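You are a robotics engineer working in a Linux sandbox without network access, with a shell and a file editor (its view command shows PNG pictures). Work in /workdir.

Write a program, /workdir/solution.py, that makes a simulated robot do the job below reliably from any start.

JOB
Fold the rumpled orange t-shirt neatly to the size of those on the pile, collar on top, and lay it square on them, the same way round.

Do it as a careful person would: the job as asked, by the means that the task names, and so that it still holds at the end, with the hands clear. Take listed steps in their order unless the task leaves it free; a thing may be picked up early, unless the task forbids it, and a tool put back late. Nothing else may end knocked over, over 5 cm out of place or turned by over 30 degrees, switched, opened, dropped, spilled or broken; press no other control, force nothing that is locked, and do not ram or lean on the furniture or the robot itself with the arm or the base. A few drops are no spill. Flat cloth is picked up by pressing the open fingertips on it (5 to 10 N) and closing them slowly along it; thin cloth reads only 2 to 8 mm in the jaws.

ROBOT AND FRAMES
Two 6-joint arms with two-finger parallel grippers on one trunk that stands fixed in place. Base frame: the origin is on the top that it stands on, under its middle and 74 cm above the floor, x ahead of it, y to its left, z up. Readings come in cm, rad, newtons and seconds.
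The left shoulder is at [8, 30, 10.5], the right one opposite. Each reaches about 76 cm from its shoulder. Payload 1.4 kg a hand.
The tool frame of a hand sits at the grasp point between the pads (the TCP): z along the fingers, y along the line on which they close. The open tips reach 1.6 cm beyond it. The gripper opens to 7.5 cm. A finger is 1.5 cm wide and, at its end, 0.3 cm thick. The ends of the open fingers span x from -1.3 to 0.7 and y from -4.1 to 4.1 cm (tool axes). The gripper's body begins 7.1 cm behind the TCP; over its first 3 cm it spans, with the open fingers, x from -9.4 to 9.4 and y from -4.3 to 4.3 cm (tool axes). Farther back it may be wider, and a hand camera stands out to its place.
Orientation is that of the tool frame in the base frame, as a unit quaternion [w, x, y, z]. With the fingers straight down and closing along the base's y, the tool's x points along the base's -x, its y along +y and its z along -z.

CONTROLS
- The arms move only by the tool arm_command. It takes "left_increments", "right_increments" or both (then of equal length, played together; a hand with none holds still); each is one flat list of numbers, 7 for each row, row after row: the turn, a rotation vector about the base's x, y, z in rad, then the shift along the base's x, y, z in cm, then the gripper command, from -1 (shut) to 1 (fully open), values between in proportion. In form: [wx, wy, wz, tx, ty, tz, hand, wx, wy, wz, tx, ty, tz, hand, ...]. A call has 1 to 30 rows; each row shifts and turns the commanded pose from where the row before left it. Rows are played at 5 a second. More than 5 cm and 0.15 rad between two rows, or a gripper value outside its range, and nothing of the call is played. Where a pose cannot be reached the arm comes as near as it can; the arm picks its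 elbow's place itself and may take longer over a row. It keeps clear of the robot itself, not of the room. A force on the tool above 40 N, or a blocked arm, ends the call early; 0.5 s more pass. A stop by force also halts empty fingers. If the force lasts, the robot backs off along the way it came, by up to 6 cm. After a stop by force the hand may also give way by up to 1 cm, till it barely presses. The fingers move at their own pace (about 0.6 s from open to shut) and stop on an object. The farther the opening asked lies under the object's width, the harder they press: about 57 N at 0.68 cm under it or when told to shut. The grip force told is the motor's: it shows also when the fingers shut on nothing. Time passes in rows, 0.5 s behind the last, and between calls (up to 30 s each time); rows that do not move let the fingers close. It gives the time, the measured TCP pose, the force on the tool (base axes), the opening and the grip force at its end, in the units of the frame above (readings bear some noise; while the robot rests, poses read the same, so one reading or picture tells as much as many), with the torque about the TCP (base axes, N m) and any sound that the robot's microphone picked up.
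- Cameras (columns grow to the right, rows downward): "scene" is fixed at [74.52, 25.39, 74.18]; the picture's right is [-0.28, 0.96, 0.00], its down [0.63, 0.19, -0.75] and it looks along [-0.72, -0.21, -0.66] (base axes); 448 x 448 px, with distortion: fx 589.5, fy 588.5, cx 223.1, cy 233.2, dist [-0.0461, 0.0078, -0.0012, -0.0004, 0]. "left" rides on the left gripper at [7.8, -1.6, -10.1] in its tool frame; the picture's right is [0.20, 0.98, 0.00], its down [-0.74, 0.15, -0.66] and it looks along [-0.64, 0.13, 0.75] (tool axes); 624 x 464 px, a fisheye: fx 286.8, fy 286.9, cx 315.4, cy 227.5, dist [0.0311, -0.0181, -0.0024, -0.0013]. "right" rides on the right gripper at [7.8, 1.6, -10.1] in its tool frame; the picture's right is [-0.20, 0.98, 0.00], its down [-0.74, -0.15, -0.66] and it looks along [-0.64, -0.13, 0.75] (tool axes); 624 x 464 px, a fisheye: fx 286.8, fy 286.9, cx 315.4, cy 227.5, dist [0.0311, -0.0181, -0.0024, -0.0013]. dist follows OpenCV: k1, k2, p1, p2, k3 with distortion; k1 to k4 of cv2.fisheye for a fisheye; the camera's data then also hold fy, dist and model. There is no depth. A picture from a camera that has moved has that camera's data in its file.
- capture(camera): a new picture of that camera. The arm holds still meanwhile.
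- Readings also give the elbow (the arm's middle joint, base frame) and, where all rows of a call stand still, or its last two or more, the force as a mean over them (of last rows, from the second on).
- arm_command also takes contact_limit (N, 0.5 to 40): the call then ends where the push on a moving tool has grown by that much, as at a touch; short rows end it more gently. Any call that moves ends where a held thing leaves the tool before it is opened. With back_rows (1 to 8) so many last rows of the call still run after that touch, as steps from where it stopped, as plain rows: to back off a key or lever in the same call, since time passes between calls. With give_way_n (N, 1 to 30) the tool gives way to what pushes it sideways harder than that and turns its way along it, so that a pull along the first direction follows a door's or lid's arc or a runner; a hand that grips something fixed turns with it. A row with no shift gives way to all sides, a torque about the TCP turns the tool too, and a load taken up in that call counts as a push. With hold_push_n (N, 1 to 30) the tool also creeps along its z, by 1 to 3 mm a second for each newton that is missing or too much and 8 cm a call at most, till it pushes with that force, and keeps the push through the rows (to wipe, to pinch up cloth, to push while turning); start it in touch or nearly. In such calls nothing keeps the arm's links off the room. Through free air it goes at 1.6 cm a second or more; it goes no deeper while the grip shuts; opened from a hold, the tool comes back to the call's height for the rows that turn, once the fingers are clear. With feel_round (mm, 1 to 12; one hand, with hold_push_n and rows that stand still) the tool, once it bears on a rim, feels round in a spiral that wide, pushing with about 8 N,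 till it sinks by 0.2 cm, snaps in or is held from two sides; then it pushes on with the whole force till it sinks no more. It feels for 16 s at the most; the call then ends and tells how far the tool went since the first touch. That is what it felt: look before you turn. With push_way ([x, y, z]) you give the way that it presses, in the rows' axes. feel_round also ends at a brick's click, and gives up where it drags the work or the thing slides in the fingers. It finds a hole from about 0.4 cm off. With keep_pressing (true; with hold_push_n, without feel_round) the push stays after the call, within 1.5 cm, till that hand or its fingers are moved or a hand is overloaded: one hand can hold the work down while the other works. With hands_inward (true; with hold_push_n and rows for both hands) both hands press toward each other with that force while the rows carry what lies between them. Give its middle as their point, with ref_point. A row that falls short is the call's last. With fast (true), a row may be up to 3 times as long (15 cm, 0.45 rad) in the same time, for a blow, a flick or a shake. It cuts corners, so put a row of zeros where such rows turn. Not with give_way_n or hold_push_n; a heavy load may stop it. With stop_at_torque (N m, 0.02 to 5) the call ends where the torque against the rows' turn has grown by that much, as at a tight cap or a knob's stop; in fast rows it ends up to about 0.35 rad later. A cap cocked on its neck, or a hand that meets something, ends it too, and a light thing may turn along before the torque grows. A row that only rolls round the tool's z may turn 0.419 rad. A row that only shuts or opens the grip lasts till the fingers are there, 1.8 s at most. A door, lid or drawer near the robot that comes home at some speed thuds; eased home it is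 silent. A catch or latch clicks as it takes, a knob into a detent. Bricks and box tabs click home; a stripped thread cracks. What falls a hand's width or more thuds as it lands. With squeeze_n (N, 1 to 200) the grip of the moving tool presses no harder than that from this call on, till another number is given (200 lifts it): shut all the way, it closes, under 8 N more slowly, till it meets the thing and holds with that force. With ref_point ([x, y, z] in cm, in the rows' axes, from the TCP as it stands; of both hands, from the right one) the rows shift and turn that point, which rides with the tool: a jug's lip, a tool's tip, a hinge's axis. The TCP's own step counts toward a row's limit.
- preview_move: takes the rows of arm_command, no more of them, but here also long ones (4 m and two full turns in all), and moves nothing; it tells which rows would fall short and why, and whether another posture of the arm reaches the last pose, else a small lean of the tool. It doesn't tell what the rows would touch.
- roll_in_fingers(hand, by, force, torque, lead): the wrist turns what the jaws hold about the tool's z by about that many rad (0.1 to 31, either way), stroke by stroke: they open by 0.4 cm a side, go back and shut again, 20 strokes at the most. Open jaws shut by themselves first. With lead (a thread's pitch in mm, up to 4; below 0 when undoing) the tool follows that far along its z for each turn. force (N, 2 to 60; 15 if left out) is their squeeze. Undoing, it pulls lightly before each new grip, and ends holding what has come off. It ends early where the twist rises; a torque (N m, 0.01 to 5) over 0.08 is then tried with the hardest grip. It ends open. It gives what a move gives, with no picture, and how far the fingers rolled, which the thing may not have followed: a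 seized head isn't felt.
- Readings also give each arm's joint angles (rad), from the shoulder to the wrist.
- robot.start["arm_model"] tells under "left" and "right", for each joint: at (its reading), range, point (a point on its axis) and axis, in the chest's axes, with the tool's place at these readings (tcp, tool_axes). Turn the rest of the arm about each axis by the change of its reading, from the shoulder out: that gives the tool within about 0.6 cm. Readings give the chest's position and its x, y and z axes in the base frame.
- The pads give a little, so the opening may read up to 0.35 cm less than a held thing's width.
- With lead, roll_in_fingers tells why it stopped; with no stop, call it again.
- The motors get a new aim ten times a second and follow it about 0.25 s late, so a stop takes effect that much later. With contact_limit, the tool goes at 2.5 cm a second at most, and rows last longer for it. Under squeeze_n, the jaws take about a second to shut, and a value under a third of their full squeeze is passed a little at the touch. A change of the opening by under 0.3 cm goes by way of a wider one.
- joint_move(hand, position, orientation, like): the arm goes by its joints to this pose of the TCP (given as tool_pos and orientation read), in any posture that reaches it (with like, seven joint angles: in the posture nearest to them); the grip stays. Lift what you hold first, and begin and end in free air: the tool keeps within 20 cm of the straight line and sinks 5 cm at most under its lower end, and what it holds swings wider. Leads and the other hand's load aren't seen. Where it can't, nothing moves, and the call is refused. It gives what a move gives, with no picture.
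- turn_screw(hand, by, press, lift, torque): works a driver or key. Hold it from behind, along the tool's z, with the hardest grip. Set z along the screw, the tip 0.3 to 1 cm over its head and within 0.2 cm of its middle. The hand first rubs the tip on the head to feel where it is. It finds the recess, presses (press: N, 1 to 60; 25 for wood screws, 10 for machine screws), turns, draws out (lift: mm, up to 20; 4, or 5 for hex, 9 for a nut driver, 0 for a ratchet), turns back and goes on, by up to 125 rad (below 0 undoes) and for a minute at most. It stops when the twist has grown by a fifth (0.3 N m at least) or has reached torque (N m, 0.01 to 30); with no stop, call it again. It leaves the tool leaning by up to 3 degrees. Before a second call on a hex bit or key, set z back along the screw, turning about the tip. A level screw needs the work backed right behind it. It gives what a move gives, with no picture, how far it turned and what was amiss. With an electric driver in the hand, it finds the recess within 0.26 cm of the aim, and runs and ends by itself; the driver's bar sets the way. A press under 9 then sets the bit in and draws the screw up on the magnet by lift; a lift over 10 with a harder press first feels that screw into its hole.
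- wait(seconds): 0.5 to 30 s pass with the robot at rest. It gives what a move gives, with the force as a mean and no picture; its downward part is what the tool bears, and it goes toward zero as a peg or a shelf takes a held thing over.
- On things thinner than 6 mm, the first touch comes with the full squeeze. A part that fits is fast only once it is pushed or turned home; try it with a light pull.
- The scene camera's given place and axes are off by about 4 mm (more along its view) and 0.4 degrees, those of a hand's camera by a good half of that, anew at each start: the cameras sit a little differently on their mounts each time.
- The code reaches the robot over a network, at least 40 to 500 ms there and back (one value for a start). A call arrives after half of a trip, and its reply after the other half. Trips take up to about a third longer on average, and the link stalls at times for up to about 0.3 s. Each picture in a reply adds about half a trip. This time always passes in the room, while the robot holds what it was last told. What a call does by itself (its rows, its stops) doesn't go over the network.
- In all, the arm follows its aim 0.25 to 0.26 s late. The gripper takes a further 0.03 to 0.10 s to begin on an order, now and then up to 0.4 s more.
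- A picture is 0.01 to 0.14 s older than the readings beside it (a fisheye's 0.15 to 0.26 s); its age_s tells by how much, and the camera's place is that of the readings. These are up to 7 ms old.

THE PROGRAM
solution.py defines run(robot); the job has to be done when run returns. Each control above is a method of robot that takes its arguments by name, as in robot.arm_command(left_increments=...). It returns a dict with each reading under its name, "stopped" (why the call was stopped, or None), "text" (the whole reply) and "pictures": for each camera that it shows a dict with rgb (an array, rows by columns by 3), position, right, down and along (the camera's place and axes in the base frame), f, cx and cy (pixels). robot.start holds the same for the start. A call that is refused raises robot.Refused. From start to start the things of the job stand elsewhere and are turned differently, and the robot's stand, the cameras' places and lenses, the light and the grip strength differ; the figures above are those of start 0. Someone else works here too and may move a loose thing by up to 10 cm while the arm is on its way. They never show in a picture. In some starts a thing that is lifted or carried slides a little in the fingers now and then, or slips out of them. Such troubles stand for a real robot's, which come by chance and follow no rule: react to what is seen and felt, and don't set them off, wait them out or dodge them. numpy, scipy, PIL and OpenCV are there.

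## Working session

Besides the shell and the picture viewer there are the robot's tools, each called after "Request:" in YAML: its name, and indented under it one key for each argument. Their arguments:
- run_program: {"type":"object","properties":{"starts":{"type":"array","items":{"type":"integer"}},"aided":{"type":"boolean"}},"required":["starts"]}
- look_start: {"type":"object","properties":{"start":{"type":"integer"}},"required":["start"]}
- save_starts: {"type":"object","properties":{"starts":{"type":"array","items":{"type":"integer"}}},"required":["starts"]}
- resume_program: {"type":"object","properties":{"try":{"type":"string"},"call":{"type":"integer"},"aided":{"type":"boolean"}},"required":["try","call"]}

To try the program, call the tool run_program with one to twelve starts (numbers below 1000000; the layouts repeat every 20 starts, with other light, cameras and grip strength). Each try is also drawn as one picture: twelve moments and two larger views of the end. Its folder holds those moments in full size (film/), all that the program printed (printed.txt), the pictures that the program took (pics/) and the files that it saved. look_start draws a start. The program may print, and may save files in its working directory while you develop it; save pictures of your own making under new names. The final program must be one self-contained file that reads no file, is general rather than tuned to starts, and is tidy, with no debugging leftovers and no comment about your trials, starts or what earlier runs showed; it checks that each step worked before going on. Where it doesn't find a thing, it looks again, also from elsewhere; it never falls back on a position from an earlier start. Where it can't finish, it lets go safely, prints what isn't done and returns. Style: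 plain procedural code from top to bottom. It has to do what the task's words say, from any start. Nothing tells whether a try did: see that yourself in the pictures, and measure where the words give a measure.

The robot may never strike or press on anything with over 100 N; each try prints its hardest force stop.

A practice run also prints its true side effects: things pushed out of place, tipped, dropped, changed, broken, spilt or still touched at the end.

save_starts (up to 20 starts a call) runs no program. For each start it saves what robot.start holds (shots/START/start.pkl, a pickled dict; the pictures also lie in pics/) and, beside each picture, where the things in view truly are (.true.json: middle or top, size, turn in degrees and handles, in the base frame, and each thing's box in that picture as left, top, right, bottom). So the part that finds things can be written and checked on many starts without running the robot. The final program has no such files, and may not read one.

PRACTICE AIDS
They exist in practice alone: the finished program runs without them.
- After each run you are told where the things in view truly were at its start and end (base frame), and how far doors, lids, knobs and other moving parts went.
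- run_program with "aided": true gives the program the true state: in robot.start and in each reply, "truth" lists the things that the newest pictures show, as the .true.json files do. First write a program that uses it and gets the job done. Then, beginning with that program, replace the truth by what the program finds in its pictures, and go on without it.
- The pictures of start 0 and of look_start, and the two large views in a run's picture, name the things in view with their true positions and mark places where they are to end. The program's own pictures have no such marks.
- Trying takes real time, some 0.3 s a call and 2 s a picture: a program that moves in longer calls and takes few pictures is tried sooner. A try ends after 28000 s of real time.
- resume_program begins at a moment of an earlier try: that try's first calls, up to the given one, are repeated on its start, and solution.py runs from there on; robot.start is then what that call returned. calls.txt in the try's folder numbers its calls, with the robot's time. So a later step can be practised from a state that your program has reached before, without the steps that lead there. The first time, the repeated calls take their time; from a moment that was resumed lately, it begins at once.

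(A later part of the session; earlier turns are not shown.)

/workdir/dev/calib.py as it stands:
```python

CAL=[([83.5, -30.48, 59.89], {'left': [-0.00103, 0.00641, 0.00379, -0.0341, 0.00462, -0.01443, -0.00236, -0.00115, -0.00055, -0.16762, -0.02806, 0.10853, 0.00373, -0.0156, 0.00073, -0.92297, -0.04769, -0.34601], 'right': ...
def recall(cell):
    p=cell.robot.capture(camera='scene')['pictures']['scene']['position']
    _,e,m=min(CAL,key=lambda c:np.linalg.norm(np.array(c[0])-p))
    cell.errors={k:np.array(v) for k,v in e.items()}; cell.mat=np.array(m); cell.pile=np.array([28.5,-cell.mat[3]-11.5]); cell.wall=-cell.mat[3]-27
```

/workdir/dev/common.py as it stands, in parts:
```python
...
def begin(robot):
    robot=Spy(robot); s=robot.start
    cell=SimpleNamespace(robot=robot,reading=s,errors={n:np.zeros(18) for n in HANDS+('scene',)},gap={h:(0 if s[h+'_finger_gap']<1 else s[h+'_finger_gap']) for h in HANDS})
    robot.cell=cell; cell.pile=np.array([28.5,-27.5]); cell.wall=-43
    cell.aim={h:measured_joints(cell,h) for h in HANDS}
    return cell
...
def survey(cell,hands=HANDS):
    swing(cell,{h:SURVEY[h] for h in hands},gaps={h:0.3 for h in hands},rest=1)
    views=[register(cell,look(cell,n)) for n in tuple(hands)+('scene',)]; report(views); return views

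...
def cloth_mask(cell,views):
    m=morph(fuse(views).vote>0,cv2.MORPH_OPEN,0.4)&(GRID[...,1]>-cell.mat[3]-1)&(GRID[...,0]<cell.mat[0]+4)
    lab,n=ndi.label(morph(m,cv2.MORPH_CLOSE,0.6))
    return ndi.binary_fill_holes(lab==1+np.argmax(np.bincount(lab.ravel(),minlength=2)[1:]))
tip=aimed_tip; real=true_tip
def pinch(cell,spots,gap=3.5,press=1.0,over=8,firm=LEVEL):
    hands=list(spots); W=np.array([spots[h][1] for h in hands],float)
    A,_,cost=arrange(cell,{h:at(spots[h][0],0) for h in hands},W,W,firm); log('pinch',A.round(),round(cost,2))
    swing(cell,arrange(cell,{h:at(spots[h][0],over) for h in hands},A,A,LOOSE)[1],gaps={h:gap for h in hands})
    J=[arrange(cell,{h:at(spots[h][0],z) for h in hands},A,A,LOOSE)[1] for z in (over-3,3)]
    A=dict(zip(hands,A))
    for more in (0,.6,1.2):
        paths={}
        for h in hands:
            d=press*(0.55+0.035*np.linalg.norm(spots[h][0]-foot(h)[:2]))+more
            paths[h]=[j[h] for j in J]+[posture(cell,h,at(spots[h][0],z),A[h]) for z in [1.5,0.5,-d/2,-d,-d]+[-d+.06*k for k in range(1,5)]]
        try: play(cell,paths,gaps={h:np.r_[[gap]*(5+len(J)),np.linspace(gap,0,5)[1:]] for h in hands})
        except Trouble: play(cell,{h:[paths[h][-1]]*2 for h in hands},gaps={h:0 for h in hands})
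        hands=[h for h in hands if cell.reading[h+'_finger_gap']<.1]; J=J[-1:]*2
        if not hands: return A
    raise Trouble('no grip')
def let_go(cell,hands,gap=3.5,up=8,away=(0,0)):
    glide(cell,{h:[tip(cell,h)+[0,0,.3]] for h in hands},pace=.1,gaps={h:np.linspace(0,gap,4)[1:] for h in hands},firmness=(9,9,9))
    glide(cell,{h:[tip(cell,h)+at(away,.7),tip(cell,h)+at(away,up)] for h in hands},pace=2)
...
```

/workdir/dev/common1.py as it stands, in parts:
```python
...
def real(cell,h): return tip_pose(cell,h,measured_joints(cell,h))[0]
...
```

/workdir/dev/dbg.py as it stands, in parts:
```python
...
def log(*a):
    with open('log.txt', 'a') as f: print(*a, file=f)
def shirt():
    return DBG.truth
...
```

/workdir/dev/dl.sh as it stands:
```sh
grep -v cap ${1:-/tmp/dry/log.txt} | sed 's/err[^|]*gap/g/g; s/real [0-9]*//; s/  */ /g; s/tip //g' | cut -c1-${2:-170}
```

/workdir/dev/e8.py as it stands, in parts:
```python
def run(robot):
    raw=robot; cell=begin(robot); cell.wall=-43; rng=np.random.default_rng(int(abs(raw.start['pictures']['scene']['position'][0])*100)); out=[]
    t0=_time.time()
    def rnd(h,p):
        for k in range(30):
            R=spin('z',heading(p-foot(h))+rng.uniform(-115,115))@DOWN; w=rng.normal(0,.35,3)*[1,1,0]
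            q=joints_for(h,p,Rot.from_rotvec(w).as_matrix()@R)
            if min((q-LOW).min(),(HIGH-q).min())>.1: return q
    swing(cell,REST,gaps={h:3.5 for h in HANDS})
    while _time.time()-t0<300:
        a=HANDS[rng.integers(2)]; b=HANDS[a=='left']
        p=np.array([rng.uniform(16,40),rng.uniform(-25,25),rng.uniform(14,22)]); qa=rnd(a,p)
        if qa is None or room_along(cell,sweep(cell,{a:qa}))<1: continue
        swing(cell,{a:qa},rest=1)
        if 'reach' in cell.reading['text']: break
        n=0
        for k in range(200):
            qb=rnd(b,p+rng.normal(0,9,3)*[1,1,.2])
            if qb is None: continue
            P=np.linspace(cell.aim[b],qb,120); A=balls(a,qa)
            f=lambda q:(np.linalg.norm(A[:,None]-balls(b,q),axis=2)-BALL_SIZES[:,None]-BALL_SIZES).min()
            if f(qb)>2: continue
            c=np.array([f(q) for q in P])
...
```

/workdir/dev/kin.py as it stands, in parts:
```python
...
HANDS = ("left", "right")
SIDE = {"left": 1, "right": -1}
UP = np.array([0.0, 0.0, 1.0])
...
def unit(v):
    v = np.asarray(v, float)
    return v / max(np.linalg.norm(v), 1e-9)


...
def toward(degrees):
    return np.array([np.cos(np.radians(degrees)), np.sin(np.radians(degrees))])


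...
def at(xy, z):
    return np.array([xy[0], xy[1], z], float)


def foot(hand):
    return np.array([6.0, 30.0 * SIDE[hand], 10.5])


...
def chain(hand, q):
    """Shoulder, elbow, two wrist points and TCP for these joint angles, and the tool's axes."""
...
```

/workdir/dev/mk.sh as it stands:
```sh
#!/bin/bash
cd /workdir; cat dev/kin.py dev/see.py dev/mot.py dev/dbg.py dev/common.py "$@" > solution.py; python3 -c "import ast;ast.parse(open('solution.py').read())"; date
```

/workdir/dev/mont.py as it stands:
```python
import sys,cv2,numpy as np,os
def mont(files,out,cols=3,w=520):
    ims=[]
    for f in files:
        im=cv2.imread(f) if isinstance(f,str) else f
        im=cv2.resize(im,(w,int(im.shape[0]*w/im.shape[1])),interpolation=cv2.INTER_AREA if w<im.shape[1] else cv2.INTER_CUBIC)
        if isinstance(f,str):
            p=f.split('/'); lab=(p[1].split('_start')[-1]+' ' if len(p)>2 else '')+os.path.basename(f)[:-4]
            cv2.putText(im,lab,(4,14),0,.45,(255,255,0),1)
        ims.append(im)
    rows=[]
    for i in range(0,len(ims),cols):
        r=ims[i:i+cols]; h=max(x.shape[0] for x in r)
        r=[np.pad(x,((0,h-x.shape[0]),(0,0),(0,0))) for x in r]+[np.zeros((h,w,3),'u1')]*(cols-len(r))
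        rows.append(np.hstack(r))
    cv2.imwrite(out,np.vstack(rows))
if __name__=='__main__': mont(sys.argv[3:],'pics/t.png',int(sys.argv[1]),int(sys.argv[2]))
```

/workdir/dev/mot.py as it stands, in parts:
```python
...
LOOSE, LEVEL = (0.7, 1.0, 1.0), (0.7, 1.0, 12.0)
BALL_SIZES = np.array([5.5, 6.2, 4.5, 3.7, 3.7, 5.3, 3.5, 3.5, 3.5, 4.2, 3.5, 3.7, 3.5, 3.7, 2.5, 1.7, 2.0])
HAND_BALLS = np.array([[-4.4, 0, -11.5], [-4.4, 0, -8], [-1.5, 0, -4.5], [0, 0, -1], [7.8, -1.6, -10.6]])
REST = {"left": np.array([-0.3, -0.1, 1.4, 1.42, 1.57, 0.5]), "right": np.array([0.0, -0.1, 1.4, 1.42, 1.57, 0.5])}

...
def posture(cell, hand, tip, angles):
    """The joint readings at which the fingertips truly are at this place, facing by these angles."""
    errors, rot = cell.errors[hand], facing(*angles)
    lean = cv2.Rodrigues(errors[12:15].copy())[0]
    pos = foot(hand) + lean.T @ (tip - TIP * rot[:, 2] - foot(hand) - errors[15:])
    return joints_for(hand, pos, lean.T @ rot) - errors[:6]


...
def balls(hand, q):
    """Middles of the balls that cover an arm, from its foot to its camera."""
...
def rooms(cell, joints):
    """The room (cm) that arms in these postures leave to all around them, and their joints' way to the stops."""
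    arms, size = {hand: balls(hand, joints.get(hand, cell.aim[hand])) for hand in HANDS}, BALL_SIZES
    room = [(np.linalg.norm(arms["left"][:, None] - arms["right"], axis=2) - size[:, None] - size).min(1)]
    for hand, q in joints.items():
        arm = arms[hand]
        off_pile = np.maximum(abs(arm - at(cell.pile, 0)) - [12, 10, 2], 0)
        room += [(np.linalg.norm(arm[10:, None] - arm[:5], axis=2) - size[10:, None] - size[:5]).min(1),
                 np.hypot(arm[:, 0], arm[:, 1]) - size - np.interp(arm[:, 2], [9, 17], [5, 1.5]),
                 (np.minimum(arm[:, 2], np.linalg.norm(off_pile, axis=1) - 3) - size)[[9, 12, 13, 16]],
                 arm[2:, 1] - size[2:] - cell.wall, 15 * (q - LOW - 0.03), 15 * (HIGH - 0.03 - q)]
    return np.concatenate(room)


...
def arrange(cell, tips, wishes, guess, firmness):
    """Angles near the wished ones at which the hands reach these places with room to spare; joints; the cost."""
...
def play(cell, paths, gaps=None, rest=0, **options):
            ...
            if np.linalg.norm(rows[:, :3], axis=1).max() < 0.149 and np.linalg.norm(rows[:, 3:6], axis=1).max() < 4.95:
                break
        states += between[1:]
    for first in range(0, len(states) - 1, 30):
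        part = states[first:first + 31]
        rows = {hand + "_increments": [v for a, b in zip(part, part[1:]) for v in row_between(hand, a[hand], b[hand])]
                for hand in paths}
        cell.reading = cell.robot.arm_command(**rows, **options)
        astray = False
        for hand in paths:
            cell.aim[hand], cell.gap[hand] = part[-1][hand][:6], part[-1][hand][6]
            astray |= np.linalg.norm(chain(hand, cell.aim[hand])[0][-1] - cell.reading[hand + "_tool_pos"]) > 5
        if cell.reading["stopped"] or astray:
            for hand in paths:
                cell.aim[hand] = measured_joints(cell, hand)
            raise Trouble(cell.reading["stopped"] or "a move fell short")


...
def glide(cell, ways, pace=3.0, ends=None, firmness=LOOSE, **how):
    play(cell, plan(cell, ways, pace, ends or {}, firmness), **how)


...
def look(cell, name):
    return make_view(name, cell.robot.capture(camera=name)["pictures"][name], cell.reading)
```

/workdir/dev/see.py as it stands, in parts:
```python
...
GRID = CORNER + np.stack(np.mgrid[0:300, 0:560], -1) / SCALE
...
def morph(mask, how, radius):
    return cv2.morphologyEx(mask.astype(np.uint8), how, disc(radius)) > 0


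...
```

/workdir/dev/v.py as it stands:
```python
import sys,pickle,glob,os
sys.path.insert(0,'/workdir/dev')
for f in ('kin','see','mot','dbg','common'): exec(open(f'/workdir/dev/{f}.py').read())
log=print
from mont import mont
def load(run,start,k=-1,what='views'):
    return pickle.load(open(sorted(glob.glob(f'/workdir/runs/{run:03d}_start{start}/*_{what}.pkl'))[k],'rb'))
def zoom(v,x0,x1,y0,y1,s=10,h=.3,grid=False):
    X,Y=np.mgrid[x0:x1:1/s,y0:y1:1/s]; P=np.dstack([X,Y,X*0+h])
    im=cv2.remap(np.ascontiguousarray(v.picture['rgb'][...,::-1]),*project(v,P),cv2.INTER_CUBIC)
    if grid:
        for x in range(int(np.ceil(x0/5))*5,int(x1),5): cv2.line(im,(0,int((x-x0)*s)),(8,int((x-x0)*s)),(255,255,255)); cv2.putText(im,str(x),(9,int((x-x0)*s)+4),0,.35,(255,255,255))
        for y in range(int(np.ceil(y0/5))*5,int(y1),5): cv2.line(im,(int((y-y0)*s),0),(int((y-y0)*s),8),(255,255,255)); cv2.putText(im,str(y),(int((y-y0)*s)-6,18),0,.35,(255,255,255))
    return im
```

Request:
run_program:
  starts: [0,1,3]
  aided: true

```text
start 0: the program ran to its end; ended at 284 s after 573 calls; force stops 0; side effects: none; picture: runs/013_start0/film.png
truly, at the start (base frame, cm): orange t-shirt middle [25.4, 13.1, 2.4], its own corners (two of the hem, then the upper outer ends) [[24.1, 15.8, 0.1], [23.4, 13.4, 0.1], [28.8, 8.8, 0.1], [17.2, 12.9, 0.7]], the middle of its top edge [31.3, 14.5, 1.0], 23% lying open; folded orange t-shirt middle [28.5, -27.5, 3.1], turned 91.0 degrees; folded orange t-shirt middle [27.5, -27.9, 1.0], turned 89.0 degrees; cool pack middle [36.2, 50.5, 0.8], turned -179.0 degrees; test strip box middle [24.2, 50.7, 0.9], turned 178.0 degrees; blue mailer left inner wall middle [27.6, 61.5, 0.2], turned to 0.0 degrees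 (shut 90.0, open 0.0); blue mailer left wall top middle [27.6, 65.1, 0.2], turned to 0.0 degrees (shut 90.0, open 0.0); blue mailer left front ear middle [37.0, 69.8, 0.2], turned to -0.0 degrees (shut 90.0, open 0.0); blue mailer left outer wall middle [27.6, 68.8, 0.2], turned to 0.0 degrees (shut 90.0, open 0.0)
truly, at the end (base frame, cm): orange t-shirt middle [25.4, 13.1, 2.4], its own corners (two of the hem, then the upper outer ends) [[24.1, 15.8, 0.1], [23.4, 13.4, 0.1], [28.8, 8.8, 0.1], [17.2, 12.9, 0.7]], the middle of its top edge [31.3, 14.5, 1.0], 23% lying open; folded orange t-shirt middle [28.5, -27.5, 3.1], turned 91.0 degrees; folded orange t-shirt middle [27.5, -27.9, 1.0], turned 89.0 degrees; cool pack middle [36.2, 50.5, 0.8], turned -179.0 degrees; test strip box middle [24.2, 50.7, 0.9], turned 178.0 degrees; blue mailer left inner wall middle [27.6, 61.5, 0.2], turned to 0.0 degrees (shut 90.0, open 0.0); blue mailer left wall top middle [27.6, 65.1, 0.2], turned to 0.0 degrees (shut 90.0, open 0.0); blue mailer left outer wall middle [27.6, 68.8, 0.2], turned to 0.0 degrees (shut 90.0, open 0.0); blue mailer left front ear middle [37.0, 69.8, 0.2], turned to -0.0 degrees (shut 90.0, open 0.0)
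truly, parts that move: blue mailer left inner wall turns from 90 (shut) to 0 (open) degrees: 0 at the start, 0 to 0 on the way, 0 at the end; blue mailer left wall top turns from 90 (shut) to 0 (open) degrees: 0 at the start, 0 to 0 on the way, 0 at the end; blue mailer left front ear turns from 90 (shut) to 0 (open) degrees: -0 at the start, -0 to -0 on the way, -0 at the end; blue mailer left outer wall turns from 90 (shut) to 0 (open) degrees: 0 at the start, 0 to 0 on the way, 0 at the end

start 1: the program ran to its end; ended at 268 s after 595 calls; force stops 0; side effects: none; picture: runs/013_start1/film.png
truly, at the start (base frame, cm): orange t-shirt middle [23.8, 15.3, 2.4], its own corners (two of the hem, then the upper outer ends) [[23.1, 18.2, 0.1], [21.9, 16.0, 0.1], [26.2, 10.4, 0.1], [15.7, 16.7, 0.7]], the middle of its top edge [29.9, 15.3, 1.0], 23% lying open; folded orange t-shirt middle [28.5, -27.5, 3.1], turned 91.0 degrees; folded orange t-shirt middle [27.5, -27.9, 1.0], turned 89.0 degrees; cool pack middle [36.2, 50.5, 0.8], turned -179.0 degrees; test strip box middle [24.2, 50.7, 0.9], turned 178.0 degrees; blue mailer left inner wall middle [27.6, 61.5, 0.2], turned to 0.0 degrees (shut 90.0, open 0.0); blue mailer left wall top middle [27.6, 65.1, 0.2], turned to 0.0 degrees (shut 90.0, open 0.0); blue mailer left front ear middle [37.0, 69.8, 0.2], turned to -0.0 degrees (shut 90.0, open 0.0); blue mailer left outer wall middle [27.6, 68.8, 0.2], turned to 0.0 degrees (shut 90.0, open 0.0)
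truly, at the end (base frame, cm): orange t-shirt middle [23.8, 15.3, 2.4], its own corners (two of the hem, then the upper outer ends) [[23.1, 18.2, 0.1], [21.9, 16.0, 0.1], [26.2, 10.4, 0.1], [15.7, 16.7, 0.7]], the middle of its top edge [29.9, 15.3, 1.0], 23% lying open; folded orange t-shirt middle [28.5, -27.5, 3.1], turned 91.0 degrees; folded orange t-shirt middle [27.5, -27.9, 1.0], turned 89.0 degrees; cool pack middle [36.2, 50.5, 0.8], turned -179.0 degrees; test strip box middle [24.2, 50.7, 0.9], turned 178.0 degrees; blue mailer left inner wall middle [27.6, 61.5, 0.2], turned to 0.0 degrees (shut 90.0, open 0.0); blue mailer left wall top middle [27.6, 65.1, 0.2], turned to 0.0 degrees (shut 90.0, open 0.0); blue mailer left outer wall middle [27.6, 68.8, 0.2], turned to 0.0 degrees (shut 90.0, open 0.0); blue mailer left front ear middle [37.0, 69.8, 0.2], turned to -0.0 degrees (shut 90.0, open 0.0)
truly, parts that move: blue mailer left inner wall turns from 90 (shut) to 0 (open) degrees: 0 at the start, 0 to 0 on the way, 0 at the end; blue mailer left wall top turns from 90 (shut) to 0 (open) degrees: 0 at the start, 0 to 0 on the way, 0 at the end; blue mailer left front ear turns from 90 (shut) to 0 (open) degrees: -0 at the start, -0 to -0 on the way, -0 at the end; blue mailer left outer wall turns from 90 (shut) to 0 (open) degrees: 0 at the start, 0 to 0 on the way, 0 at the end

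start 3: the program ran to its end; ended at 310 s after 485 calls; force stops 0; side effects: none; picture: runs/013_start3/film.png
truly, at the start (base frame, cm): orange t-shirt middle [18.0, 8.2, 2.4], its own corners (two of the hem, then the upper outer ends) [[16.9, 11.1, 0.1], [16.0, 8.7, 0.1], [21.0, 3.7, 0.1], [9.8, 8.8, 0.7]], the middle of its top edge [24.1, 9.0, 1.0], 23% lying open; folded orange t-shirt middle [28.5, -27.5, 3.1], turned 91.0 degrees; cool pack middle [36.2, 50.5, 0.8], turned -179.0 degrees; test strip box middle [24.2, 50.7, 0.9], turned 178.0 degrees; pond sample flask middle [12.5, 50.5, 1.0], turned -178.0 degrees; blue mailer left inner wall middle [27.6, 61.5, 0.2], turned to 0.0 degrees (shut 90.0, open 0.0); blue mailer left wall top middle [27.6, 65.1, 0.2], turned to 0.0 degrees (shut 90.0, open 0.0); blue mailer left front ear middle [37.0, 69.8, 0.2], turned to -0.0 degrees (shut 90.0, open 0.0); blue mailer left outer wall middle [27.6, 68.8, 0.2], turned to 0.0 degrees (shut 90.0, open 0.0)
truly, at the end (base frame, cm): orange t-shirt middle [18.0, 8.2, 2.4], its own corners (two of the hem, then the upper outer ends) [[16.9, 11.1, 0.1], [16.0, 8.7, 0.1], [21.0, 3.7, 0.1], [9.8, 8.8, 0.7]], the middle of its top edge [24.1, 9.0, 1.0], 23% lying open; folded orange t-shirt middle [28.5, -27.5, 3.1], turned 91.0 degrees; folded orange t-shirt middle [27.5, -27.9, 1.0], turned 89.0 degrees; cool pack middle [36.2, 50.5, 0.8], turned -179.0 degrees; test strip box middle [24.2, 50.7, 0.9], turned 178.0 degrees; pond sample flask middle [12.5, 50.5, 1.0], turned -178.0 degrees; blue mailer left inner wall middle [27.6, 61.5, 0.2], turned to 0.0 degrees (shut 90.0, open 0.0); blue mailer left wall top middle [27.6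, 65.1, 0.2], turned to 0.0 degrees (shut 90.0, open 0.0); blue mailer left outer wall middle [27.6, 68.8, 0.2], turned to 0.0 degrees (shut 90.0, open 0.0); blue mailer left front ear middle [37.0, 69.8, 0.2], turned to -0.0 degrees (shut 90.0, open 0.0)
truly, parts that move: blue mailer left inner wall turns from 90 (shut) to 0 (open) degrees: 0 at the start, 0 to 0 on the way, 0 at the end; blue mailer left wall top turns from 90 (shut) to 0 (open) degrees: 0 at the start, 0 to 0 on the way, 0 at the end; blue mailer left front ear turns from 90 (shut) to 0 (open) degrees: -0 at the start, -0 to -0 on the way, -0 at the end; blue mailer left outer wall turns from 90 (shut) to 0 (open) degrees: 0 at the start, 0 to 0 on the way, 0 at the end
```

```bash
cd /workdir && cat > dev/fit2.py <<'E'
exec(open('/workdir/dev/v.py').read())
import re,collections
D=sum([load(13,s,-1,'prev') for s in (0,1,3)],[])
S=[]
for a,qa,qm,Q,t in D:
    b=HANDS[a=='left']
    m=re.findall(r"row (\d+): ([^;]*);",t)
    if m:
        k,w=min((int(x),y) for x,y in m)
        if 'other' in w:
            S.append(({a:qm,b:Q[k][:6]},'hit' if k>6 else 'in'))
            if k>6: S.append(({a:qm,b:Q[k-1][:6]},'ok'))
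    else: S+=[({a:qm,b:Q[k][:6]},'free') for k in (18,24,30)]
def dist(j): return np.linalg.norm(balls('left',j['left'])[:,None]-balls('right',j['right']),axis=2)-BALL_SIZES[:,None]-BALL_SIZES
for k in ('hit','ok','free'):
    v=[dist(j).min() for j,l in S if l==k]; print(k,len(v),np.percentile(v,[0,1,5,25,50,75,95,99,100]).round(1))
G=collections.defaultdict(list)
for j,l in S:
    if l=='hit': e=dist(j); G[tuple(sorted(int(v) for v in np.unravel_index(e.argmin(),e.shape)))].append(e.min())
for k in sorted(G):
    if len(G[k])>7: print(k,len(G[k]),np.percentile(G[k],[5,50,95]).round(1))
E
python3 dev/fit2.py; cp runs/012_start8/pics/*037*scene.png pics/a.png 2>/dev/null; ls runs/012_start8/film runs/012_start8/pics | head -50
```

```text
hit 1087 [-4.2 -3.6 -2.7 -1.5 -0.9 -0.1  1.   2.2  3.7]
ok 1087 [-4.  -3.3 -2.4 -1.  -0.4  0.4  1.5  2.8  4.1]
free 1236 [-4.4 -4.2 -2.9 -0.5  1.1  2.4  4.1  5.4  7.5]
(7, 11) 18 [-2.  -0.7  0.5]
(8, 9) 10 [-0.6 -0.2  0.5]
(8, 11) 27 [-1.3 -0.5  0.3]
(9, 11) 65 [-0.6  0.2  0.9]
(10, 11) 178 [-1.7 -0.8  0.1]
(10, 16) 10 [-1.2 -0.9  0.2]
(11, 11) 303 [-2.2 -1.2  0.3]
(11, 12) 51 [-1.5 -0.7  1.6]
(11, 13) 45 [-0.1  1.3  2.6]
(11, 16) 95 [-1.2 -0.2  0.7]
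(12, 16) 78 [-3.4 -2.  -0. ]
(13, 13) 42 [-3.4 -1.4 -0. ]
(13, 14) 27 [-3.9 -2.   0.7]
(13, 16) 52 [-3.7 -1.7 -0. ]
(14, 15) 19 [-2.9 -1.9 -0.1]
(14, 16) 11 [-3.3 -2.1 -0.6]
runs/012_start8/film:
00_95s.png
01_99s.png
02_112s.png
03_112s.png
04_127s.png
05_128s.png
06_154s.png
07_154s.png
08_178s.png
09_181s.png
10_200s.png
11_203s.png

runs/012_start8/pics:
074_scene.json
074_scene.png
080_scene.json
080_scene.png
088_left.json
088_left.png
089_right.json
089_right.png
090_scene.json
090_scene.png
099_left.json
099_left.png
100_right.json
100_right.png
101_scene.json
101_scene.png
112_left.json
112_left.png
113_right.json
113_right.png
114_scene.json
114_scene.png
119_scene.json
119_scene.png
```

```bash
cd /workdir && cat >> dev/fit2.py <<'E'
def frames(h,q):
    p,R=chain(h,q); s=SIDE[h]; out=np.array([np.cos(q[0]),-s*np.sin(q[0]),0]); ac=np.cross(UP,out)*s
    F=[(foot(h),np.array([out,ac,UP]).T)]
    for i in range(3):
        d=unit(p[i+1]-p[i]); F.append((p[i],np.array([d,ac,np.cross(d,ac)*s]).T))
    F.append((p[4],R*[1,s,1])); return np.array([f[0] for f in F]),np.array([f[1] for f in F])
O={};A={}
for h in HANDS:
    f=[frames(h,j[h]) for j,l in S]; O[h]=np.array([x[0] for x in f]); A[h]=np.array([x[1] for x in f])
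hit=np.array([l in('hit','in') for _,l in S])
B=[(0,0,0,-5,5.5),(1,0,0,0,6.2),(1,6.6,0,0,4.5),(1,13.2,0,0,3.7),(1,19.8,0,0,3.7),(1,26.4,0,0,5.3),(2,6.3,0,3,3.5),(2,12.6,0,2,3.5),(2,18.9,0,1,3.5),(2,25.2,0,0,4.2),(3,7.4,0,0,3.5),(3,7.4,0,7,3.7),
 (4,-4.4,0,-11.5,3.5),(4,-3,4,-8,2.5),(4,-3,-4,-8,2.5),(4,-3,8,-8,1.5),(4,-3,-8,-8,1.5),(4,-1.5,0,-4.5,2.5),(4,0,0,-1,1.7),(4,7.8,-1.6,-10.6,2),(4,3,-1,-12,1)]
L=np.array([b[0] for b in B]); x0=np.array([b[1:] for b in B],float).ravel()
def room(x):
    P=x.reshape(-1,4); r=P[:,3]
    M={h:O[h][:,L]+np.einsum('nbij,bj->nbi',A[h][:,L],P[:,:3]) for h in HANDS}
    d=(np.linalg.norm(M['left'][:,:,None]-M['right'][:,None],axis=3)-r[:,None]-r).reshape(len(S),-1); k=d.argmin(1); i,j=k//len(B),k%len(B); n=np.arange(len(S))
    u=M['left'][n,i]-M['right'][n,j]; u/=np.linalg.norm(u,axis=1,keepdims=True); J=np.zeros((len(S),len(B),4))
    J[n,i,:3]+=np.einsum('ni,nij->nj',u,A['left'][n,L[i]]); J[n,j,:3]-=np.einsum('ni,nij->nj',u,A['right'][n,L[j]]); J[n,i,3]-=1; J[n,j,3]-=1
    return d[n,k],J.reshape(len(S),-1)
sg=np.where(hit,1,-1)
free=np.ones((len(B),4),bool); free[:10,0]=0; free[:,1]&=L>=3; free[:6]=0; free=free.ravel()
def full(v): x=x0.copy(); x[free]=v; return x
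def jac(v):
    d,J=room(full(v)); return np.vstack([(J*(sg*(sg*d+.1>0))[:,None])[:,free],.5*np.eye(len(v))])
r=least_squares(lambda v:np.r_[np.maximum(sg*room(full(v))[0]+.1,0),.5*(v-x0[free])],x0[free],jac,loss='soft_l1',max_nfev=100)
x=full(r.x); print(np.c_[L,x.reshape(-1,4)].round(1))
d=room(x)[0]; print(np.percentile(d[hit],[50,90,99,100]),np.percentile(d[~hit],[0,1,10]))
E
python3 dev/fit2.py | tail -23; python3 dev/mont.py 2 800 runs/012_start8/pics/080_scene.png runs/012_start8/pics/119_scene.png
```

```text
(14, 16) 11 [-3.3 -2.1 -0.6]
[[  0.    0.    0.   -5.    5.5]
 [  1.    0.    0.    0.    6.2]
 [  1.    6.6   0.    0.    4.5]
 [  1.   13.2   0.    0.    3.7]
 [  1.   19.8   0.    0.    3.7]
 [  1.   26.4   0.    0.    5.3]
 [  2.    6.3   0.    4.3   6.2]
 [  2.   12.6   0.    1.8   3.2]
 [  2.   18.9   0.   -0.1   3. ]
 [  2.   25.2   0.   -1.    5. ]
 [  3.    7.5   0.7   0.6   3.8]
 [  3.    7.6   0.1   6.7   3.5]
 [  4.   -5.6  -1.6 -13.    1.4]
 [  4.   -0.7   3.3  -8.3   0.6]
 [  4.   -1.1  -4.9  -7.1   0.6]
 [  4.   -4.    7.9  -6.3  -0. ]
 [  4.   -9.3  -3.7  -7.4   0.8]
 [  4.   -2.9  -2.4  -2.6   0.4]
 [  4.    1.1  -1.5  -0.1   0.5]
 [  4.    9.   -2.6 -11.    0.9]
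 [  4.    2.1  -1.7 -11.8   0.6]]
[-0.25  0.5   1.47  2.17] [-3.22 -0.82 -0.23]
```

View /workdir/pics/t.png

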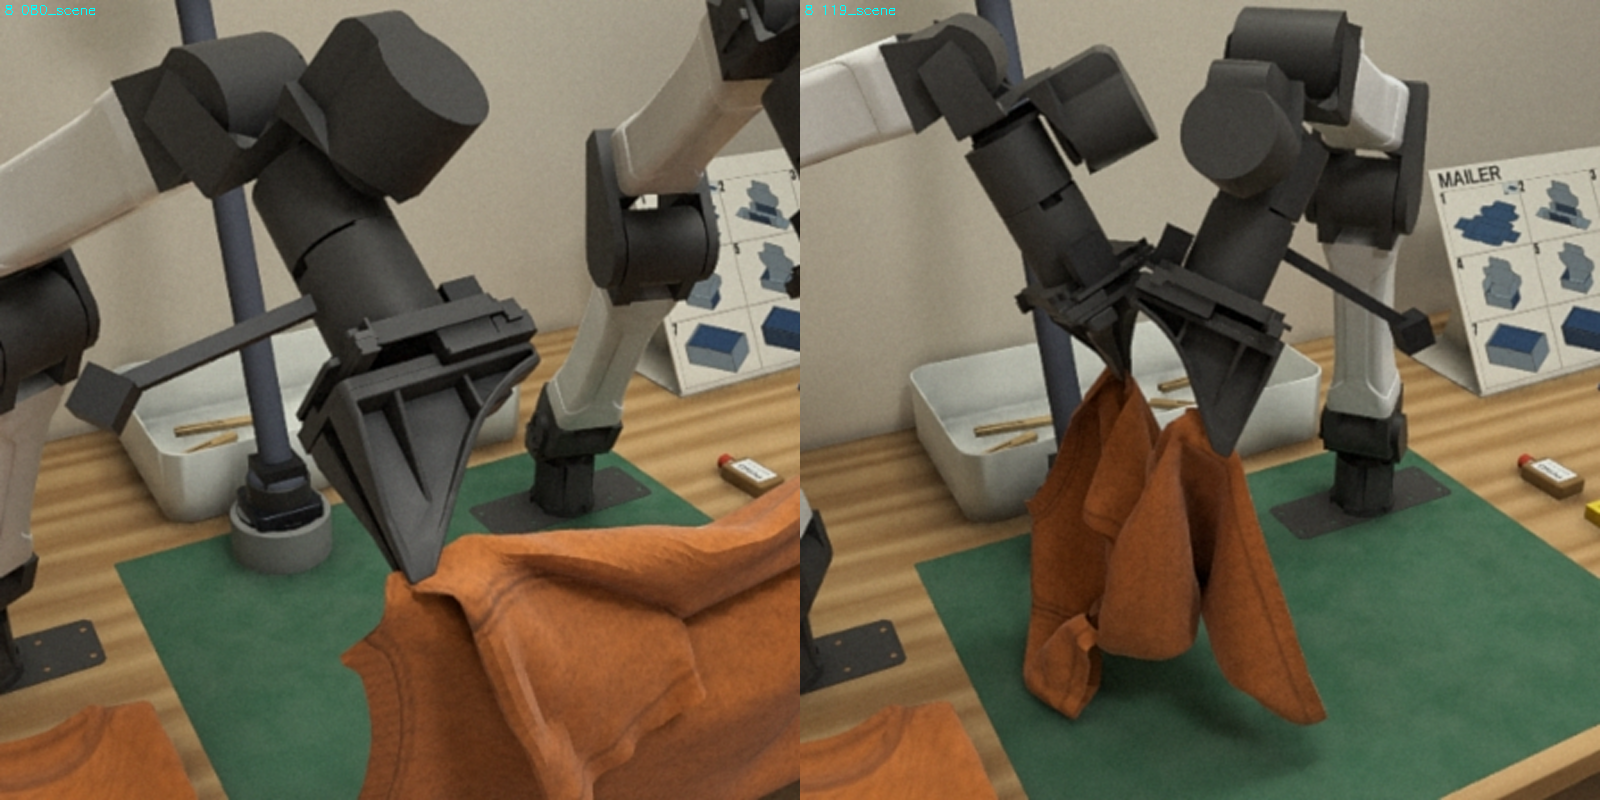

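```bash
cd /workdir && python3 - <<'E'
s=open('dev/mot.py').read()
s=s.replace('''BALL_SIZES = np.array([5.5, 6.2, 4.5, 3.7, 3.7, 5.3, 3.5, 3.5, 3.5, 4.2, 3.5, 3.7, 3.5, 3.7, 2.5, 1.7, 2.0])
HAND_BALLS = np.array([[-4.4, 0, -11.5], [-4.4, 0, -8], [-1.5, 0, -4.5], [0, 0, -1], [7.8, -1.6, -10.6]])
''','''BALL_SIZES = np.array([5.5, 6.2, 4.5, 3.7, 3.7, 5.3, 4.8, 3.5, 3.5, 4.9, 3.9, 3.8, 3.3, 2.4, 2.4, 2, 2, 2.2, 1.6, 1.8])
HAND_BALLS = np.array([[-4.4, 0, -11.5], [-7.8, 2.7, -8], [-7.8, -2.7, -8], [-1, 2.7, -8], [-1, -2.7, -8],
                       [-1.5, 0, -4.5], [0, 0, -1], [8.1, -1.8, -10.6]])
''').replace('[[9, 12, 13, 16]]','[[9, 12, 13, 14, 15, 16, 19]]')
s=s.replace('''        astray = False
''','''        astray = "out of reach" in cell.reading["text"]
''')
open('dev/mot.py','w').write(s)
E
python3 dev/fit2.py | head -3
cat > /tmp/a.py <<'E'
exec(open('/workdir/dev/v.py').read())
def mk(sh=0):
    return SimpleNamespace(errors={n:np.zeros(18) for n in HANDS},aim=dict(REST),pile=np.array([28.5,-27.5+sh]),wall=-43+sh)
def best(cell,tips,W,firm,n=8):
    rng=np.random.default_rng(0); W=np.array(W,float); tips={h:np.array(t,float) for h,t in tips.items()}
    r=min((arrange(cell,tips,W,W+rng.normal(0,25,W.shape)*(k>0),firm) for k in range(n)),key=lambda r:r[2])
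    return r[0].round().astype(int).tolist(),round(r[2],2),round(rooms(cell,r[1]).min(),1)
if __name__=='__main__':
  for sh in (0,-10):
    cell=mk(sh)
    for x,z in ((17,27),(19,27),(21,27),(24,27),(27,27),(20,22),(39,6),(19,6),(42,27)):
        print(sh,x,z,[best(cell,{'left':[x,-20.5+sh,z],'right':[x,-34.5+sh,z]},[[-90,20,0],[y,0,0]],LOOSE,4) for y in (90,-90)])
E
python3 /tmp/a.py
```

```text
hit 1087 [-4.2 -3.7 -2.9 -2.  -1.4 -0.8  0.   0.5  2.3]
ok 1087 [-4.4 -3.6 -2.8 -1.6 -0.9 -0.3  0.5  0.9  2.7]
free 1236 [-4.4 -3.6 -2.8 -1.3  0.   1.4  3.3  4.4  6.8]
0 17 27 [([[-58, 43, -17], [63, 21, -39]], np.float64(10.28), np.float64(-0.5)), ([[-80, 46, -2], [-53, 47, 19]], np.float64(2.38), np.float64(1.2))]
0 19 27 [([[-64, 45, -12], [64, 23, -43]], np.float64(2.15), np.float64(1.4)), ([[-83, 46, 1], [-69, 39, 28]], np.float64(1.83), np.float64(1.4))]
0 21 27 [([[-87, 47, 5], [64, 19, -41]], np.float64(1.72), np.float64(1.4)), ([[-77, 47, -1], [-96, 20, 40]], np.float64(1.58), np.float64(1.4))]
0 24 27 [([[-67, 48, -9], [71, 5, -40]], np.float64(1.66), np.float64(1.4)), ([[-85, 48, 5], [-59, 35, 20]], np.float64(1.64), np.float64(1.5))]
0 27 27 [([[-85, 50, 7], [76, -4, -36]], np.float64(1.33), np.float64(1.5)), ([[-89, 50, 6], [-99, 15, 33]], np.float64(1.3), np.float64(1.5))]
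0 20 22 [([[-96, 38, 8], [63, 15, -34]], np.float64(1.19), np.float64(1.4)), ([[-91, 39, 3], [-86, 24, 28]], np.float64(0.97), np.float64(1.5))]
0 39 6 [([[-91, 37, 3], [76, -10, -1]], np.float64(0.29), np.float64(1.5)), ([[-83, 45, -4], [-90, 17, 6]], np.float64(0.58), np.float64(1.5))]
0 19 6 [([[-86, 38, 4], [75, -11, 3]], np.float64(0.31), np.float64(1.5)), ([[-97, 20, 8], [-98, 20, -8]], np.float64(0.33), np.float64(1.5))]
0 42 27 [([[-78, 62, 13], [90, -15, -25]], np.float64(1.55), np.float64(1.5)), ([[-79, 62, 12], [-98, 15, 27]], np.float64(1.64), np.float64(1.5))]
-10 17 27 [([[-93, 62, 2], [68, -16, -37]], np.float64(2.03), np.float64(1.4)), ([[-86, 61, 3], [-88, 35, 18]], np.float64(1.82), np.float64(1.5))]
-10 19 27 [([[-86, 62, 4], [73, -17, -34]], np.float64(1.88), np.float64(1.5)), ([[-86, 62, 4], [-87, 32, 20]], np.float64(1.78), np.float64(1.5))]
-10 21 27 [([[-86, 63, 3], [77, -16, -32]], np.float64(1.79), np.float64(1.5)), ([[-86, 63, 4], [-89, 28, 22]], np.float64(1.75), np.float64(1.5))]
-10 24 27 [([[-83, 64, 5], [81, -15, -29]], np.float64(1.72), np.float64(1.5)), ([[-83, 64, 3], [-92, 23, 25]], np.float64(1.73), np.float64(1.5))]
-10 27 27 [([[-83, 66, 6], [86, -19, -24]], np.float64(1.72), np.float64(1.5)), ([[-83, 66, 6], [-84, 25, 20]], np.float64(1.77), np.float64(1.5))]
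-10 20 22 [([[-88, 55, 5], [78, -14, -23]], np.float64(1.17), np.float64(1.5)), ([[-88, 55, 6], [-89, 20, 15]], np.float64(1.06), np.float64(1.5))]
-10 39 6 [([[-84, 53, 11], [86, -12, 0]], np.float64(0.75), np.float64(1.5)), ([[-84, 53, 11], [-90, 17, 0]], np.float64(0.83), np.float64(1.5))]
-10 19 6 [([[-85, 40, 2], [86, -12, 7]], np.float64(0.35), np.float64(1.5)), ([[-109, 36, 11], [-94, 19, -7]], np.float64(0.54), np.float64(1.5))]
-10 42 27 [([[-75, 79, 8], [84, -11, -24]], np.float64(2.44), np.float64(1.5)), ([[-76, 79, 10], [-90, 20, 23]], np.float64(2.58), np.float64(1.5))]
```

```bash
cd /workdir && sed -n '68,84p' runs/012_start8/calls.txt | cut -c1-80; cat > /tmp/b.py <<'E'
__name__='x'
exec(open('/tmp/a.py').read())
for sh in (0,-5,-10):
    cell=mk(sh)
    for x in (19,22,25):
        print(sh,x,'hem',[best(cell,{'left':[x+13,25+sh,0],'right':[x,25+sh,0]},W,LEVEL,3) for W in ([[-90,0,0],[90,20,0]],[[90,0,0],[90,20,0]],[[0,0,0],[45,20,0]])])
        print('   end',[best(cell,{'left':[x+13,-12+sh,2],'right':[x,-12+sh,2]},W,LOOSE,3) for W in ([[-90,0,0],[90,20,0]],[[0,0,0],[45,20,0]])])
        print('   edge',[best(cell,{'left':[x+13.5,6+sh,0],'right':[x-.5,6+sh,0]},W,LEVEL,3) for W in ([[-180,20,0],[0,20,0]],)])
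E
python3 /tmp/b.py | sed 's/np.float64//g'
```

```text
68 127.2 s arm_command
69 127.3 s capture
70 127.5 s capture
71 127.7 s capture
72 133.2 s arm_command
73 141.4 s arm_command
74 145.3 s arm_command
75 146.5 s arm_command
76 148.2 s arm_command
77 153.7 s arm_command
78 153.8 s capture
79 153.9 s capture
80 154.1 s capture
81 160.4 s arm_command
82 162.2 s arm_command
83 167.8 s arm_command
84 169.2 s arm_command
0 19 hem [([[-90, -1, 0], [68, 22, 0]], (0.14), (1.5)), ([[90, 0, 0], [67, 22, 0]], (0.16), (1.5)), ([[17, 1, 0], [64, 23, 0]], (0.2), (1.5))]
   end [([[-87, 9, -1], [89, 22, -4]], (0.06), (1.5)), ([[19, 7, -1], [29, 15, -7]], (0.24), (1.5))]
   edge [([[-151, 16, 0], [0, 26, 0]], (0.26), (1.5))]
0 22 hem [([[-90, 0, 0], [89, 24, 0]], (0.01), (1.5)), ([[90, 0, 0], [89, 24, 0]], (0.01), (1.5)), ([[5, -8, 0], [70, 24, 0]], (0.23), (1.5))]
   end [([[-90, 11, 2], [87, 26, -5]], (0.11), (1.5)), ([[22, 8, -4], [39, 18, -4]], (0.19), (1.5))]
   edge [([[-148, 16, 0], [-2, 26, 0]], (0.31), (1.5))]
0 25 hem [([[-90, 0, 0], [89, 27, 0]], (0.02), (1.5)), ([[90, 0, 0], [89, 27, 0]], (0.02), (1.5)), ([[25, -5, 0], [45, 28, 0]], (0.21), (1.5))]
   end [([[-92, 15, 4], [90, 15, -13]], (0.24), (1.5)), ([[21, 7, -8], [33, 13, -10]], (0.32), (1.5))]
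   edge [([[-145, 16, 0], [-4, 26, 0]], (0.36), (1.5))]
-5 19 hem [([[-90, 0, 0], [89, 21, 0]], (0.0), (1.5)), ([[90, 0, 0], [90, 20, 0]], (0.0), (1.5)), ([[10, -2, 0], [52, 15, 0]], (0.06), (1.5))]
   end [([[-93, 20, -2], [90, 29, -1]], (0.28), (1.5)), ([[24, 12, -8], [25, 15, -10]], (0.43), (1.5))]
   edge [([[-154, 20, 0], [-11, 27, 0]], (0.25), (1.5))]
-5 22 hem [([[-90, 1, 0], [90, 21, 0]], (0.0), (1.5)), ([[90, 0, 0], [90, 20, 0]], (0.0), (2.9)), ([[10, -1, 0], [52, 15, 0]], (0.06), (1.5))]
   end [([[-62, 23, -13], [67, 9, -2]], (0.8), (1.5)), ([[13, 19, -9], [22, 21, -23]], (0.73), (1.5))]
   edge [([[-153, 17, 0], [2, 25, 0]], (0.22), (1.5))]
-5 25 hem [([[-90, 1, 0], [89, 23, 0]], (0.01), (1.5)), ([[90, 0, 0], [90, 20, 0]], (0.0), (2.5)), ([[11, -2, 0], [54, 16, 0]], (0.06), (1.5))]
   end [([[-95, 28, 1], [90, 23, -3]], (0.44), (1.5)), ([[23, 13, -15], [26, 19, -20]], (0.66), (1.5))]
   edge [([[-150, 17, 0], [0, 25, 0]], (0.26), (1.5))]
-10 19 hem [([[-90, 0, 0], [90, 20, 0]], (0.0), (2.1)), ([[89, 0, 0], [90, 20, 0]], (0.0), (1.5)), ([[10, -1, 0], [52, 15, 0]], (0.06), (1.5))]
   end [([[-64, 28, -12], [86, 0, -2]], (0.92), (1.5)), ([[-15, 14, -21], [69, 31, 15]], (0.77), (1.5))]
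   edge [([[-158, 21, 0], [15, 24, 0]], (0.2), (1.5))]
-10 22 hem [([[-90, 0, 0], [90, 20, 0]], (0.0), (1.7)), ([[90, 0, 0], [90, 20, 0]], (0.0), (1.6)), ([[10, -1, 0], [52, 15, 0]], (0.06), (1.5))]
   end [([[-90, 29, 7], [83, 26, -4]], (0.54), (1.5)), ([[1, 18, -29], [49, 29, 26]], (1.09), (1.5))]
   edge [([[-157, 18, 0], [3, 25, 0]], (0.16), (1.5))]
-10 25 hem [([[-90, 1, 0], [90, 21, 0]], (0.0), (1.5)), ([[90, 0, 0], [90, 20, 0]], (0.0), (2.1)), ([[10, -1, 0], [52, 15, 0]], (0.06), (1.5))]
   end [([[-118, 20, 22], [79, 26, -13]], (0.86), (1.5)), ([[-7, 11, -32], [53, 29, 7]], (0.73), (1.5))]
   edge [([[-155, 16, 0], [3, 26, 0]], (0.2), (1.5))]
```

```bash
cd /workdir && python3 - <<'E'
s=open('dev/common.py').read()
s=s.replace("over=8,firm=LEVEL):","over=8,firm=LEVEL,creep={}):")
s=s.replace("[posture(cell,h,at(spots[h][0],z),A[h]) for z in [1.5,0.5,-d/2,-d,-d]+[-d+.06*k for k in range(1,5)]]","[posture(cell,h,at(spots[h][0]+k/4*np.array(creep.get(h,(0,0))),z),A[h]) for k,z in [(0,z) for z in (1.5,0.5,-d/2,-d,-d)]+[(k,-d+.06*k) for k in range(1,5)]]")
s+='''
def run(robot):
    try: main(robot)
    except Exception:
        import traceback; log(traceback.format_exc()); print('FAILED')
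def oc(): return np.array(shirt()['own_corners'])
def box(cell,views):
    m=morph(cloth_mask(cell,views),cv2.MORPH_OPEN,1.5); P=GRID[m]
    ang=min(np.arange(-30,30,.5),key=lambda a:np.ptp(P@toward(a))*np.ptp(P@toward(a+90)))
    u,v=toward(ang),toward(ang+90); a,l=P@u,P@v
    log('box',ang,np.round([a.min(),a.max(),l.min(),l.max()],1)); return u,v,a.min(),a.max(),l.min(),l.max()
def arc(p,q,top,end):
    t=np.linspace(0,np.pi,13)[1:]
    return [at(p+(q-p)*(0.5*s/np.pi+0.25*(1-np.cos(s))),top*np.sin(s)+end*s/np.pi) for s in t]
'''
open('dev/common.py','w').write(s)
E
cat > dev/e9.py <<'E'

def flap2(cell,xf):
    c=oc(); s=c[2+np.argmax(c[2:,0]),:2]; hc=c[np.argmax(c[:2,0]),:2]
    ps=np.array([min(s[0]-2,43),s[1]+.5]); ph=hc+[-1,-1.5]
    pinch(cell,{'left':(ph,(-90,0,0)),'right':(ps,(90,0,0))})
    out=np.array([4.,0])
    P={h:real(cell,h)[:2]+out for h in HANDS}
    glide(cell,{h:[at(p-out,1.0),at(p,1.0)] for h,p in P.items()},pace=1.5)
    glide(cell,{h:arc(p,np.array([2*(xf[h]+out[0])-p[0],p[1]]),0.75*(p[0]-xf[h]-out[0]),1.0) for h,p in P.items()},pace=2,ends={'left':(-90,0,35),'right':(90,0,-35)})
    let_go(cell,HANDS,gap=2.5,away=(-2,0))
def half(cell,views):
    u,v,a0,a1,l0,l1=box(cell,views)
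    P={'right':(a0+2.5)*u+(l1-1.3)*v,'left':(a1-2.5)*u+(l1-1.3)*v}
    pinch(cell,{'left':(P['left'],(-90,0,0)),'right':(P['right'],(90,20,0))},creep={'left':-.8*u,'right':.8*u})
    P={h:tip(cell,h)[:2] for h in HANDS}
    L=2*(l1-l0-22.6)-3.5
    glide(cell,{h:arc(p,p-L*v,14,2.0) for h,p in P.items()},pace=2.5,ends={'left':(-90,0,0),'right':(90,30,0)})
    let_go(cell,HANDS,gap=3,away=-1.5*v)
def transfer(cell,views):
    u,v,a0,a1,l0,l1=box(cell,views)
    P={'right':(a0+2)*u+(l1-1.5)*v,'left':(a1-2)*u+(l1-1.5)*v}
    pinch(cell,{'left':(P['left'],(-170,20,0)),'right':(P['right'],(0,20,0))},gap=5)
    c=(P['left']+P['right'])/2; r=np.linalg.norm(P['left']-c)
    glide(cell,{h:[at(p-1*v,7),at(p-6*v,16),at(p-12*v,24),at(p-12*v,28)] for h,p in P.items()},pace=2.5,rest=2)
    look(cell,'scene')
    c=c-12*v; e=cell.pile+[-8.5,0]
    glide(cell,{h:[at(c+(e-c)*s+SIDE[h]*r*toward(90*min(1,1.3*s)),28) for s in np.linspace(0,1,9)[1:]] for h in HANDS},pace=2,ends={'left':(-85,45,0),'right':(70,15,-35)},rest=3)
    look(cell,'scene')
    glide(cell,{h:[at(cell.pile+[x,SIDE[h]*r],z) for x,z in ((-8,25),(-3,20),(5,12),(10,6.5))] for h in HANDS},pace=2,ends={'left':(-85,30,0),'right':(85,15,0)})
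    let_go(cell,HANDS,gap=4,away=(1.5,0))
def main(robot):
    cell=begin(robot); recall(cell)
    flap2(cell,{'left':33.2,'right':32.4})
    half(cell,survey(cell))
    transfer(cell,survey(cell))
    survey(cell)
E
cat > dev/f6.py <<'E'
oc=lambda:np.array([[38.5,24,0],[20,26,0],[46,-9,0],[26,-4,0]])
_B=[(17.5,36.5,-16.5,26.9),(17.5,36.5,-16.5,6.5)]
box=lambda cell,views:(toward(0),toward(90),*_B.pop(0))
E
dev/mk.sh dev/calib.py dev/e9.py dev/f6.py && python3 dev/fake.py 8 && dev/dl.sh && dev/mk.sh dev/calib.py dev/e9.py
```

```text
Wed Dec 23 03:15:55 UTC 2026
LIMIT 13 right [ 1.29  1.18  0.37  1.19  1.5  -0.26]
8 ok 74 s 34 calls
pinch [[-90. 0. 0.]
 [ 90. 0. 0.]] 0.0
# 2 t 3.2 rows 12 | l [37.5 22.5 8. ] [-90 0 0] g 3.5 | r [43. -8.5 8. ] [91 3 -5] g 3.5 
# 3 t 6.2 rows 11 | l [37.5 22.5 -1.4] [-90 0 0] g 0.26 | r [43. -8.5 -1.8] [90 0 0] g 0.26 
# 4 t 8.0 rows 5 | l [41.5 22.5 1. ] [-90 0 0] g 0.26 | r [47. -8.5 1. ] [90 1 -2] g 0.26 
# 5 t 11.6 rows 14 | l [32.9 22.5 1. ] [-90 0 35] g 0.26 | r [25.8 -8.5 1. ] [ 90 0 -35] g 0.26 
# 6 t 13.0 rows 3 | l [32.9 22.5 1.3] [-90 0 35] g 2.5 | r [25.8 -8.5 1.3] [ 90 0 -35] g 2.5 
# 7 t 14.8 rows 5 | l [30.9 22.5 9.3] [-90 0 35] g 2.5 | r [23.8 -8.5 9.3] [ 90 0 -35] g 2.5 
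# 8 t 20.4 rows 24 | l [29.5 17.8 39.2] [ 69 -16 -51] g 0.3 | r [21.1 -8.6 41. ] [-38 -16 55] g 0.3 
pinch [[-90. 0. 0.]
 [ 89. 26. -0.]] 0.02
ROOM 0.1 [(14, 0.2), (9, 0.5), (8, 0.1), (8, 0.1)]
# 12 t 25.6 rows 22 | l [34. 25.6 8. ] [-89 7 0] g 3.5 | r [20. 25.6 8. ] [92 38 1] g 3.5 
ROOM -0.9 [(144, -0.9)]
# 13 t 28.8 rows 12 | l [33.2 25.6 -1.3] [-90 0 0] g 0.26 | r [20.8 25.6 -2.3] [89 26 0] g 0.26 
ROOM -1.0 [(7, 0.6), (7, -0.1), (7, -0.7), (7, -1.0)]
# 14 t 34.0 rows 22 | l [ 33.2 -12.5 2. ] [-90 11 2] g 0.26 | r [ 20.8 -12.5 2. ] [86 30 -6] g 0.26 
# 15 t 35.4 rows 3 | l [ 33.2 -12.5 2.3] [-90 11 2] g 3.0 | r [ 20.8 -12.5 2.3] [86 30 -6] g 3.0 
# 16 t 37.2 rows 5 | l [ 33.2 -14. 10.3] [-100 23 6] g 3.0 | r [ 20.8 -14. 10.3] [87 32 -4] g 3.0 
# 17 t 42.6 rows 23 | l [29.5 17.8 39.2] [ 69 -16 -51] g 0.3 | r [21.1 -8.6 41. ] [-38 -16 55] g 0.3 
pinch [[-149. 17. -0.]
 [ 2. 23. 0.]] 0.13
# 21 t 45.0 rows 8 | l [33.3 36.7 24.2] [ 48 23 -13] g 0.3 
# 22 t 50.6 rows 24 | l [34.5 5. 8. ] [-146 17 3] g 5.0 | r [19.5 5. 8. ] [ 3 25 0] g 5.0 
# 23 t 53.6 rows 11 | l [34.5 5. -1.6] [-149 17 0] g 0.26 | r [19.5 5. -1.6] [ 2 23 0] g 0.26 
# 24 t 57.6 rows 16 | l [34.5 -7. 28. ] [-137 21 33] g 0.26 | r [19.5 -7. 28. ] [13 36 14] g 0.26 
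# 26 t 62.2 rows 19 | l [ 20. -19.8 28. ] [-84 49 1] g 0.26 | r [ 20. -34.8 28. ] [ 62 24 -45] g 0.26 
# 28 t 66.0 rows 15 | l [ 38.5 -19.8 6.5] [-83 36 3] g 0.26 | r [ 38.5 -34.8 6.5] [63 -3 -9] g 0.26 
# 29 t 67.4 rows 3 | l [ 38.5 -19.8 6.8] [-83 36 3] g 4.0 | r [ 38.5 -34.8 6.8] [63 -3 -9] g 4.0 
# 30 t 69.2 rows 5 | l [ 40. -19.8 14.8] [-80 45 7] g 4.0 | r [ 40. -34.8 14.8] [ 63 -3 -11] g 4.0 
# 31 t 73.8 rows 19 | l [29.5 17.8 39.2] [ 69 -16 -51] g 0.3 | r [21.1 -8.6 41. ] [-38 -16 55] g 0.3 
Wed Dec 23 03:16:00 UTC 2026
```

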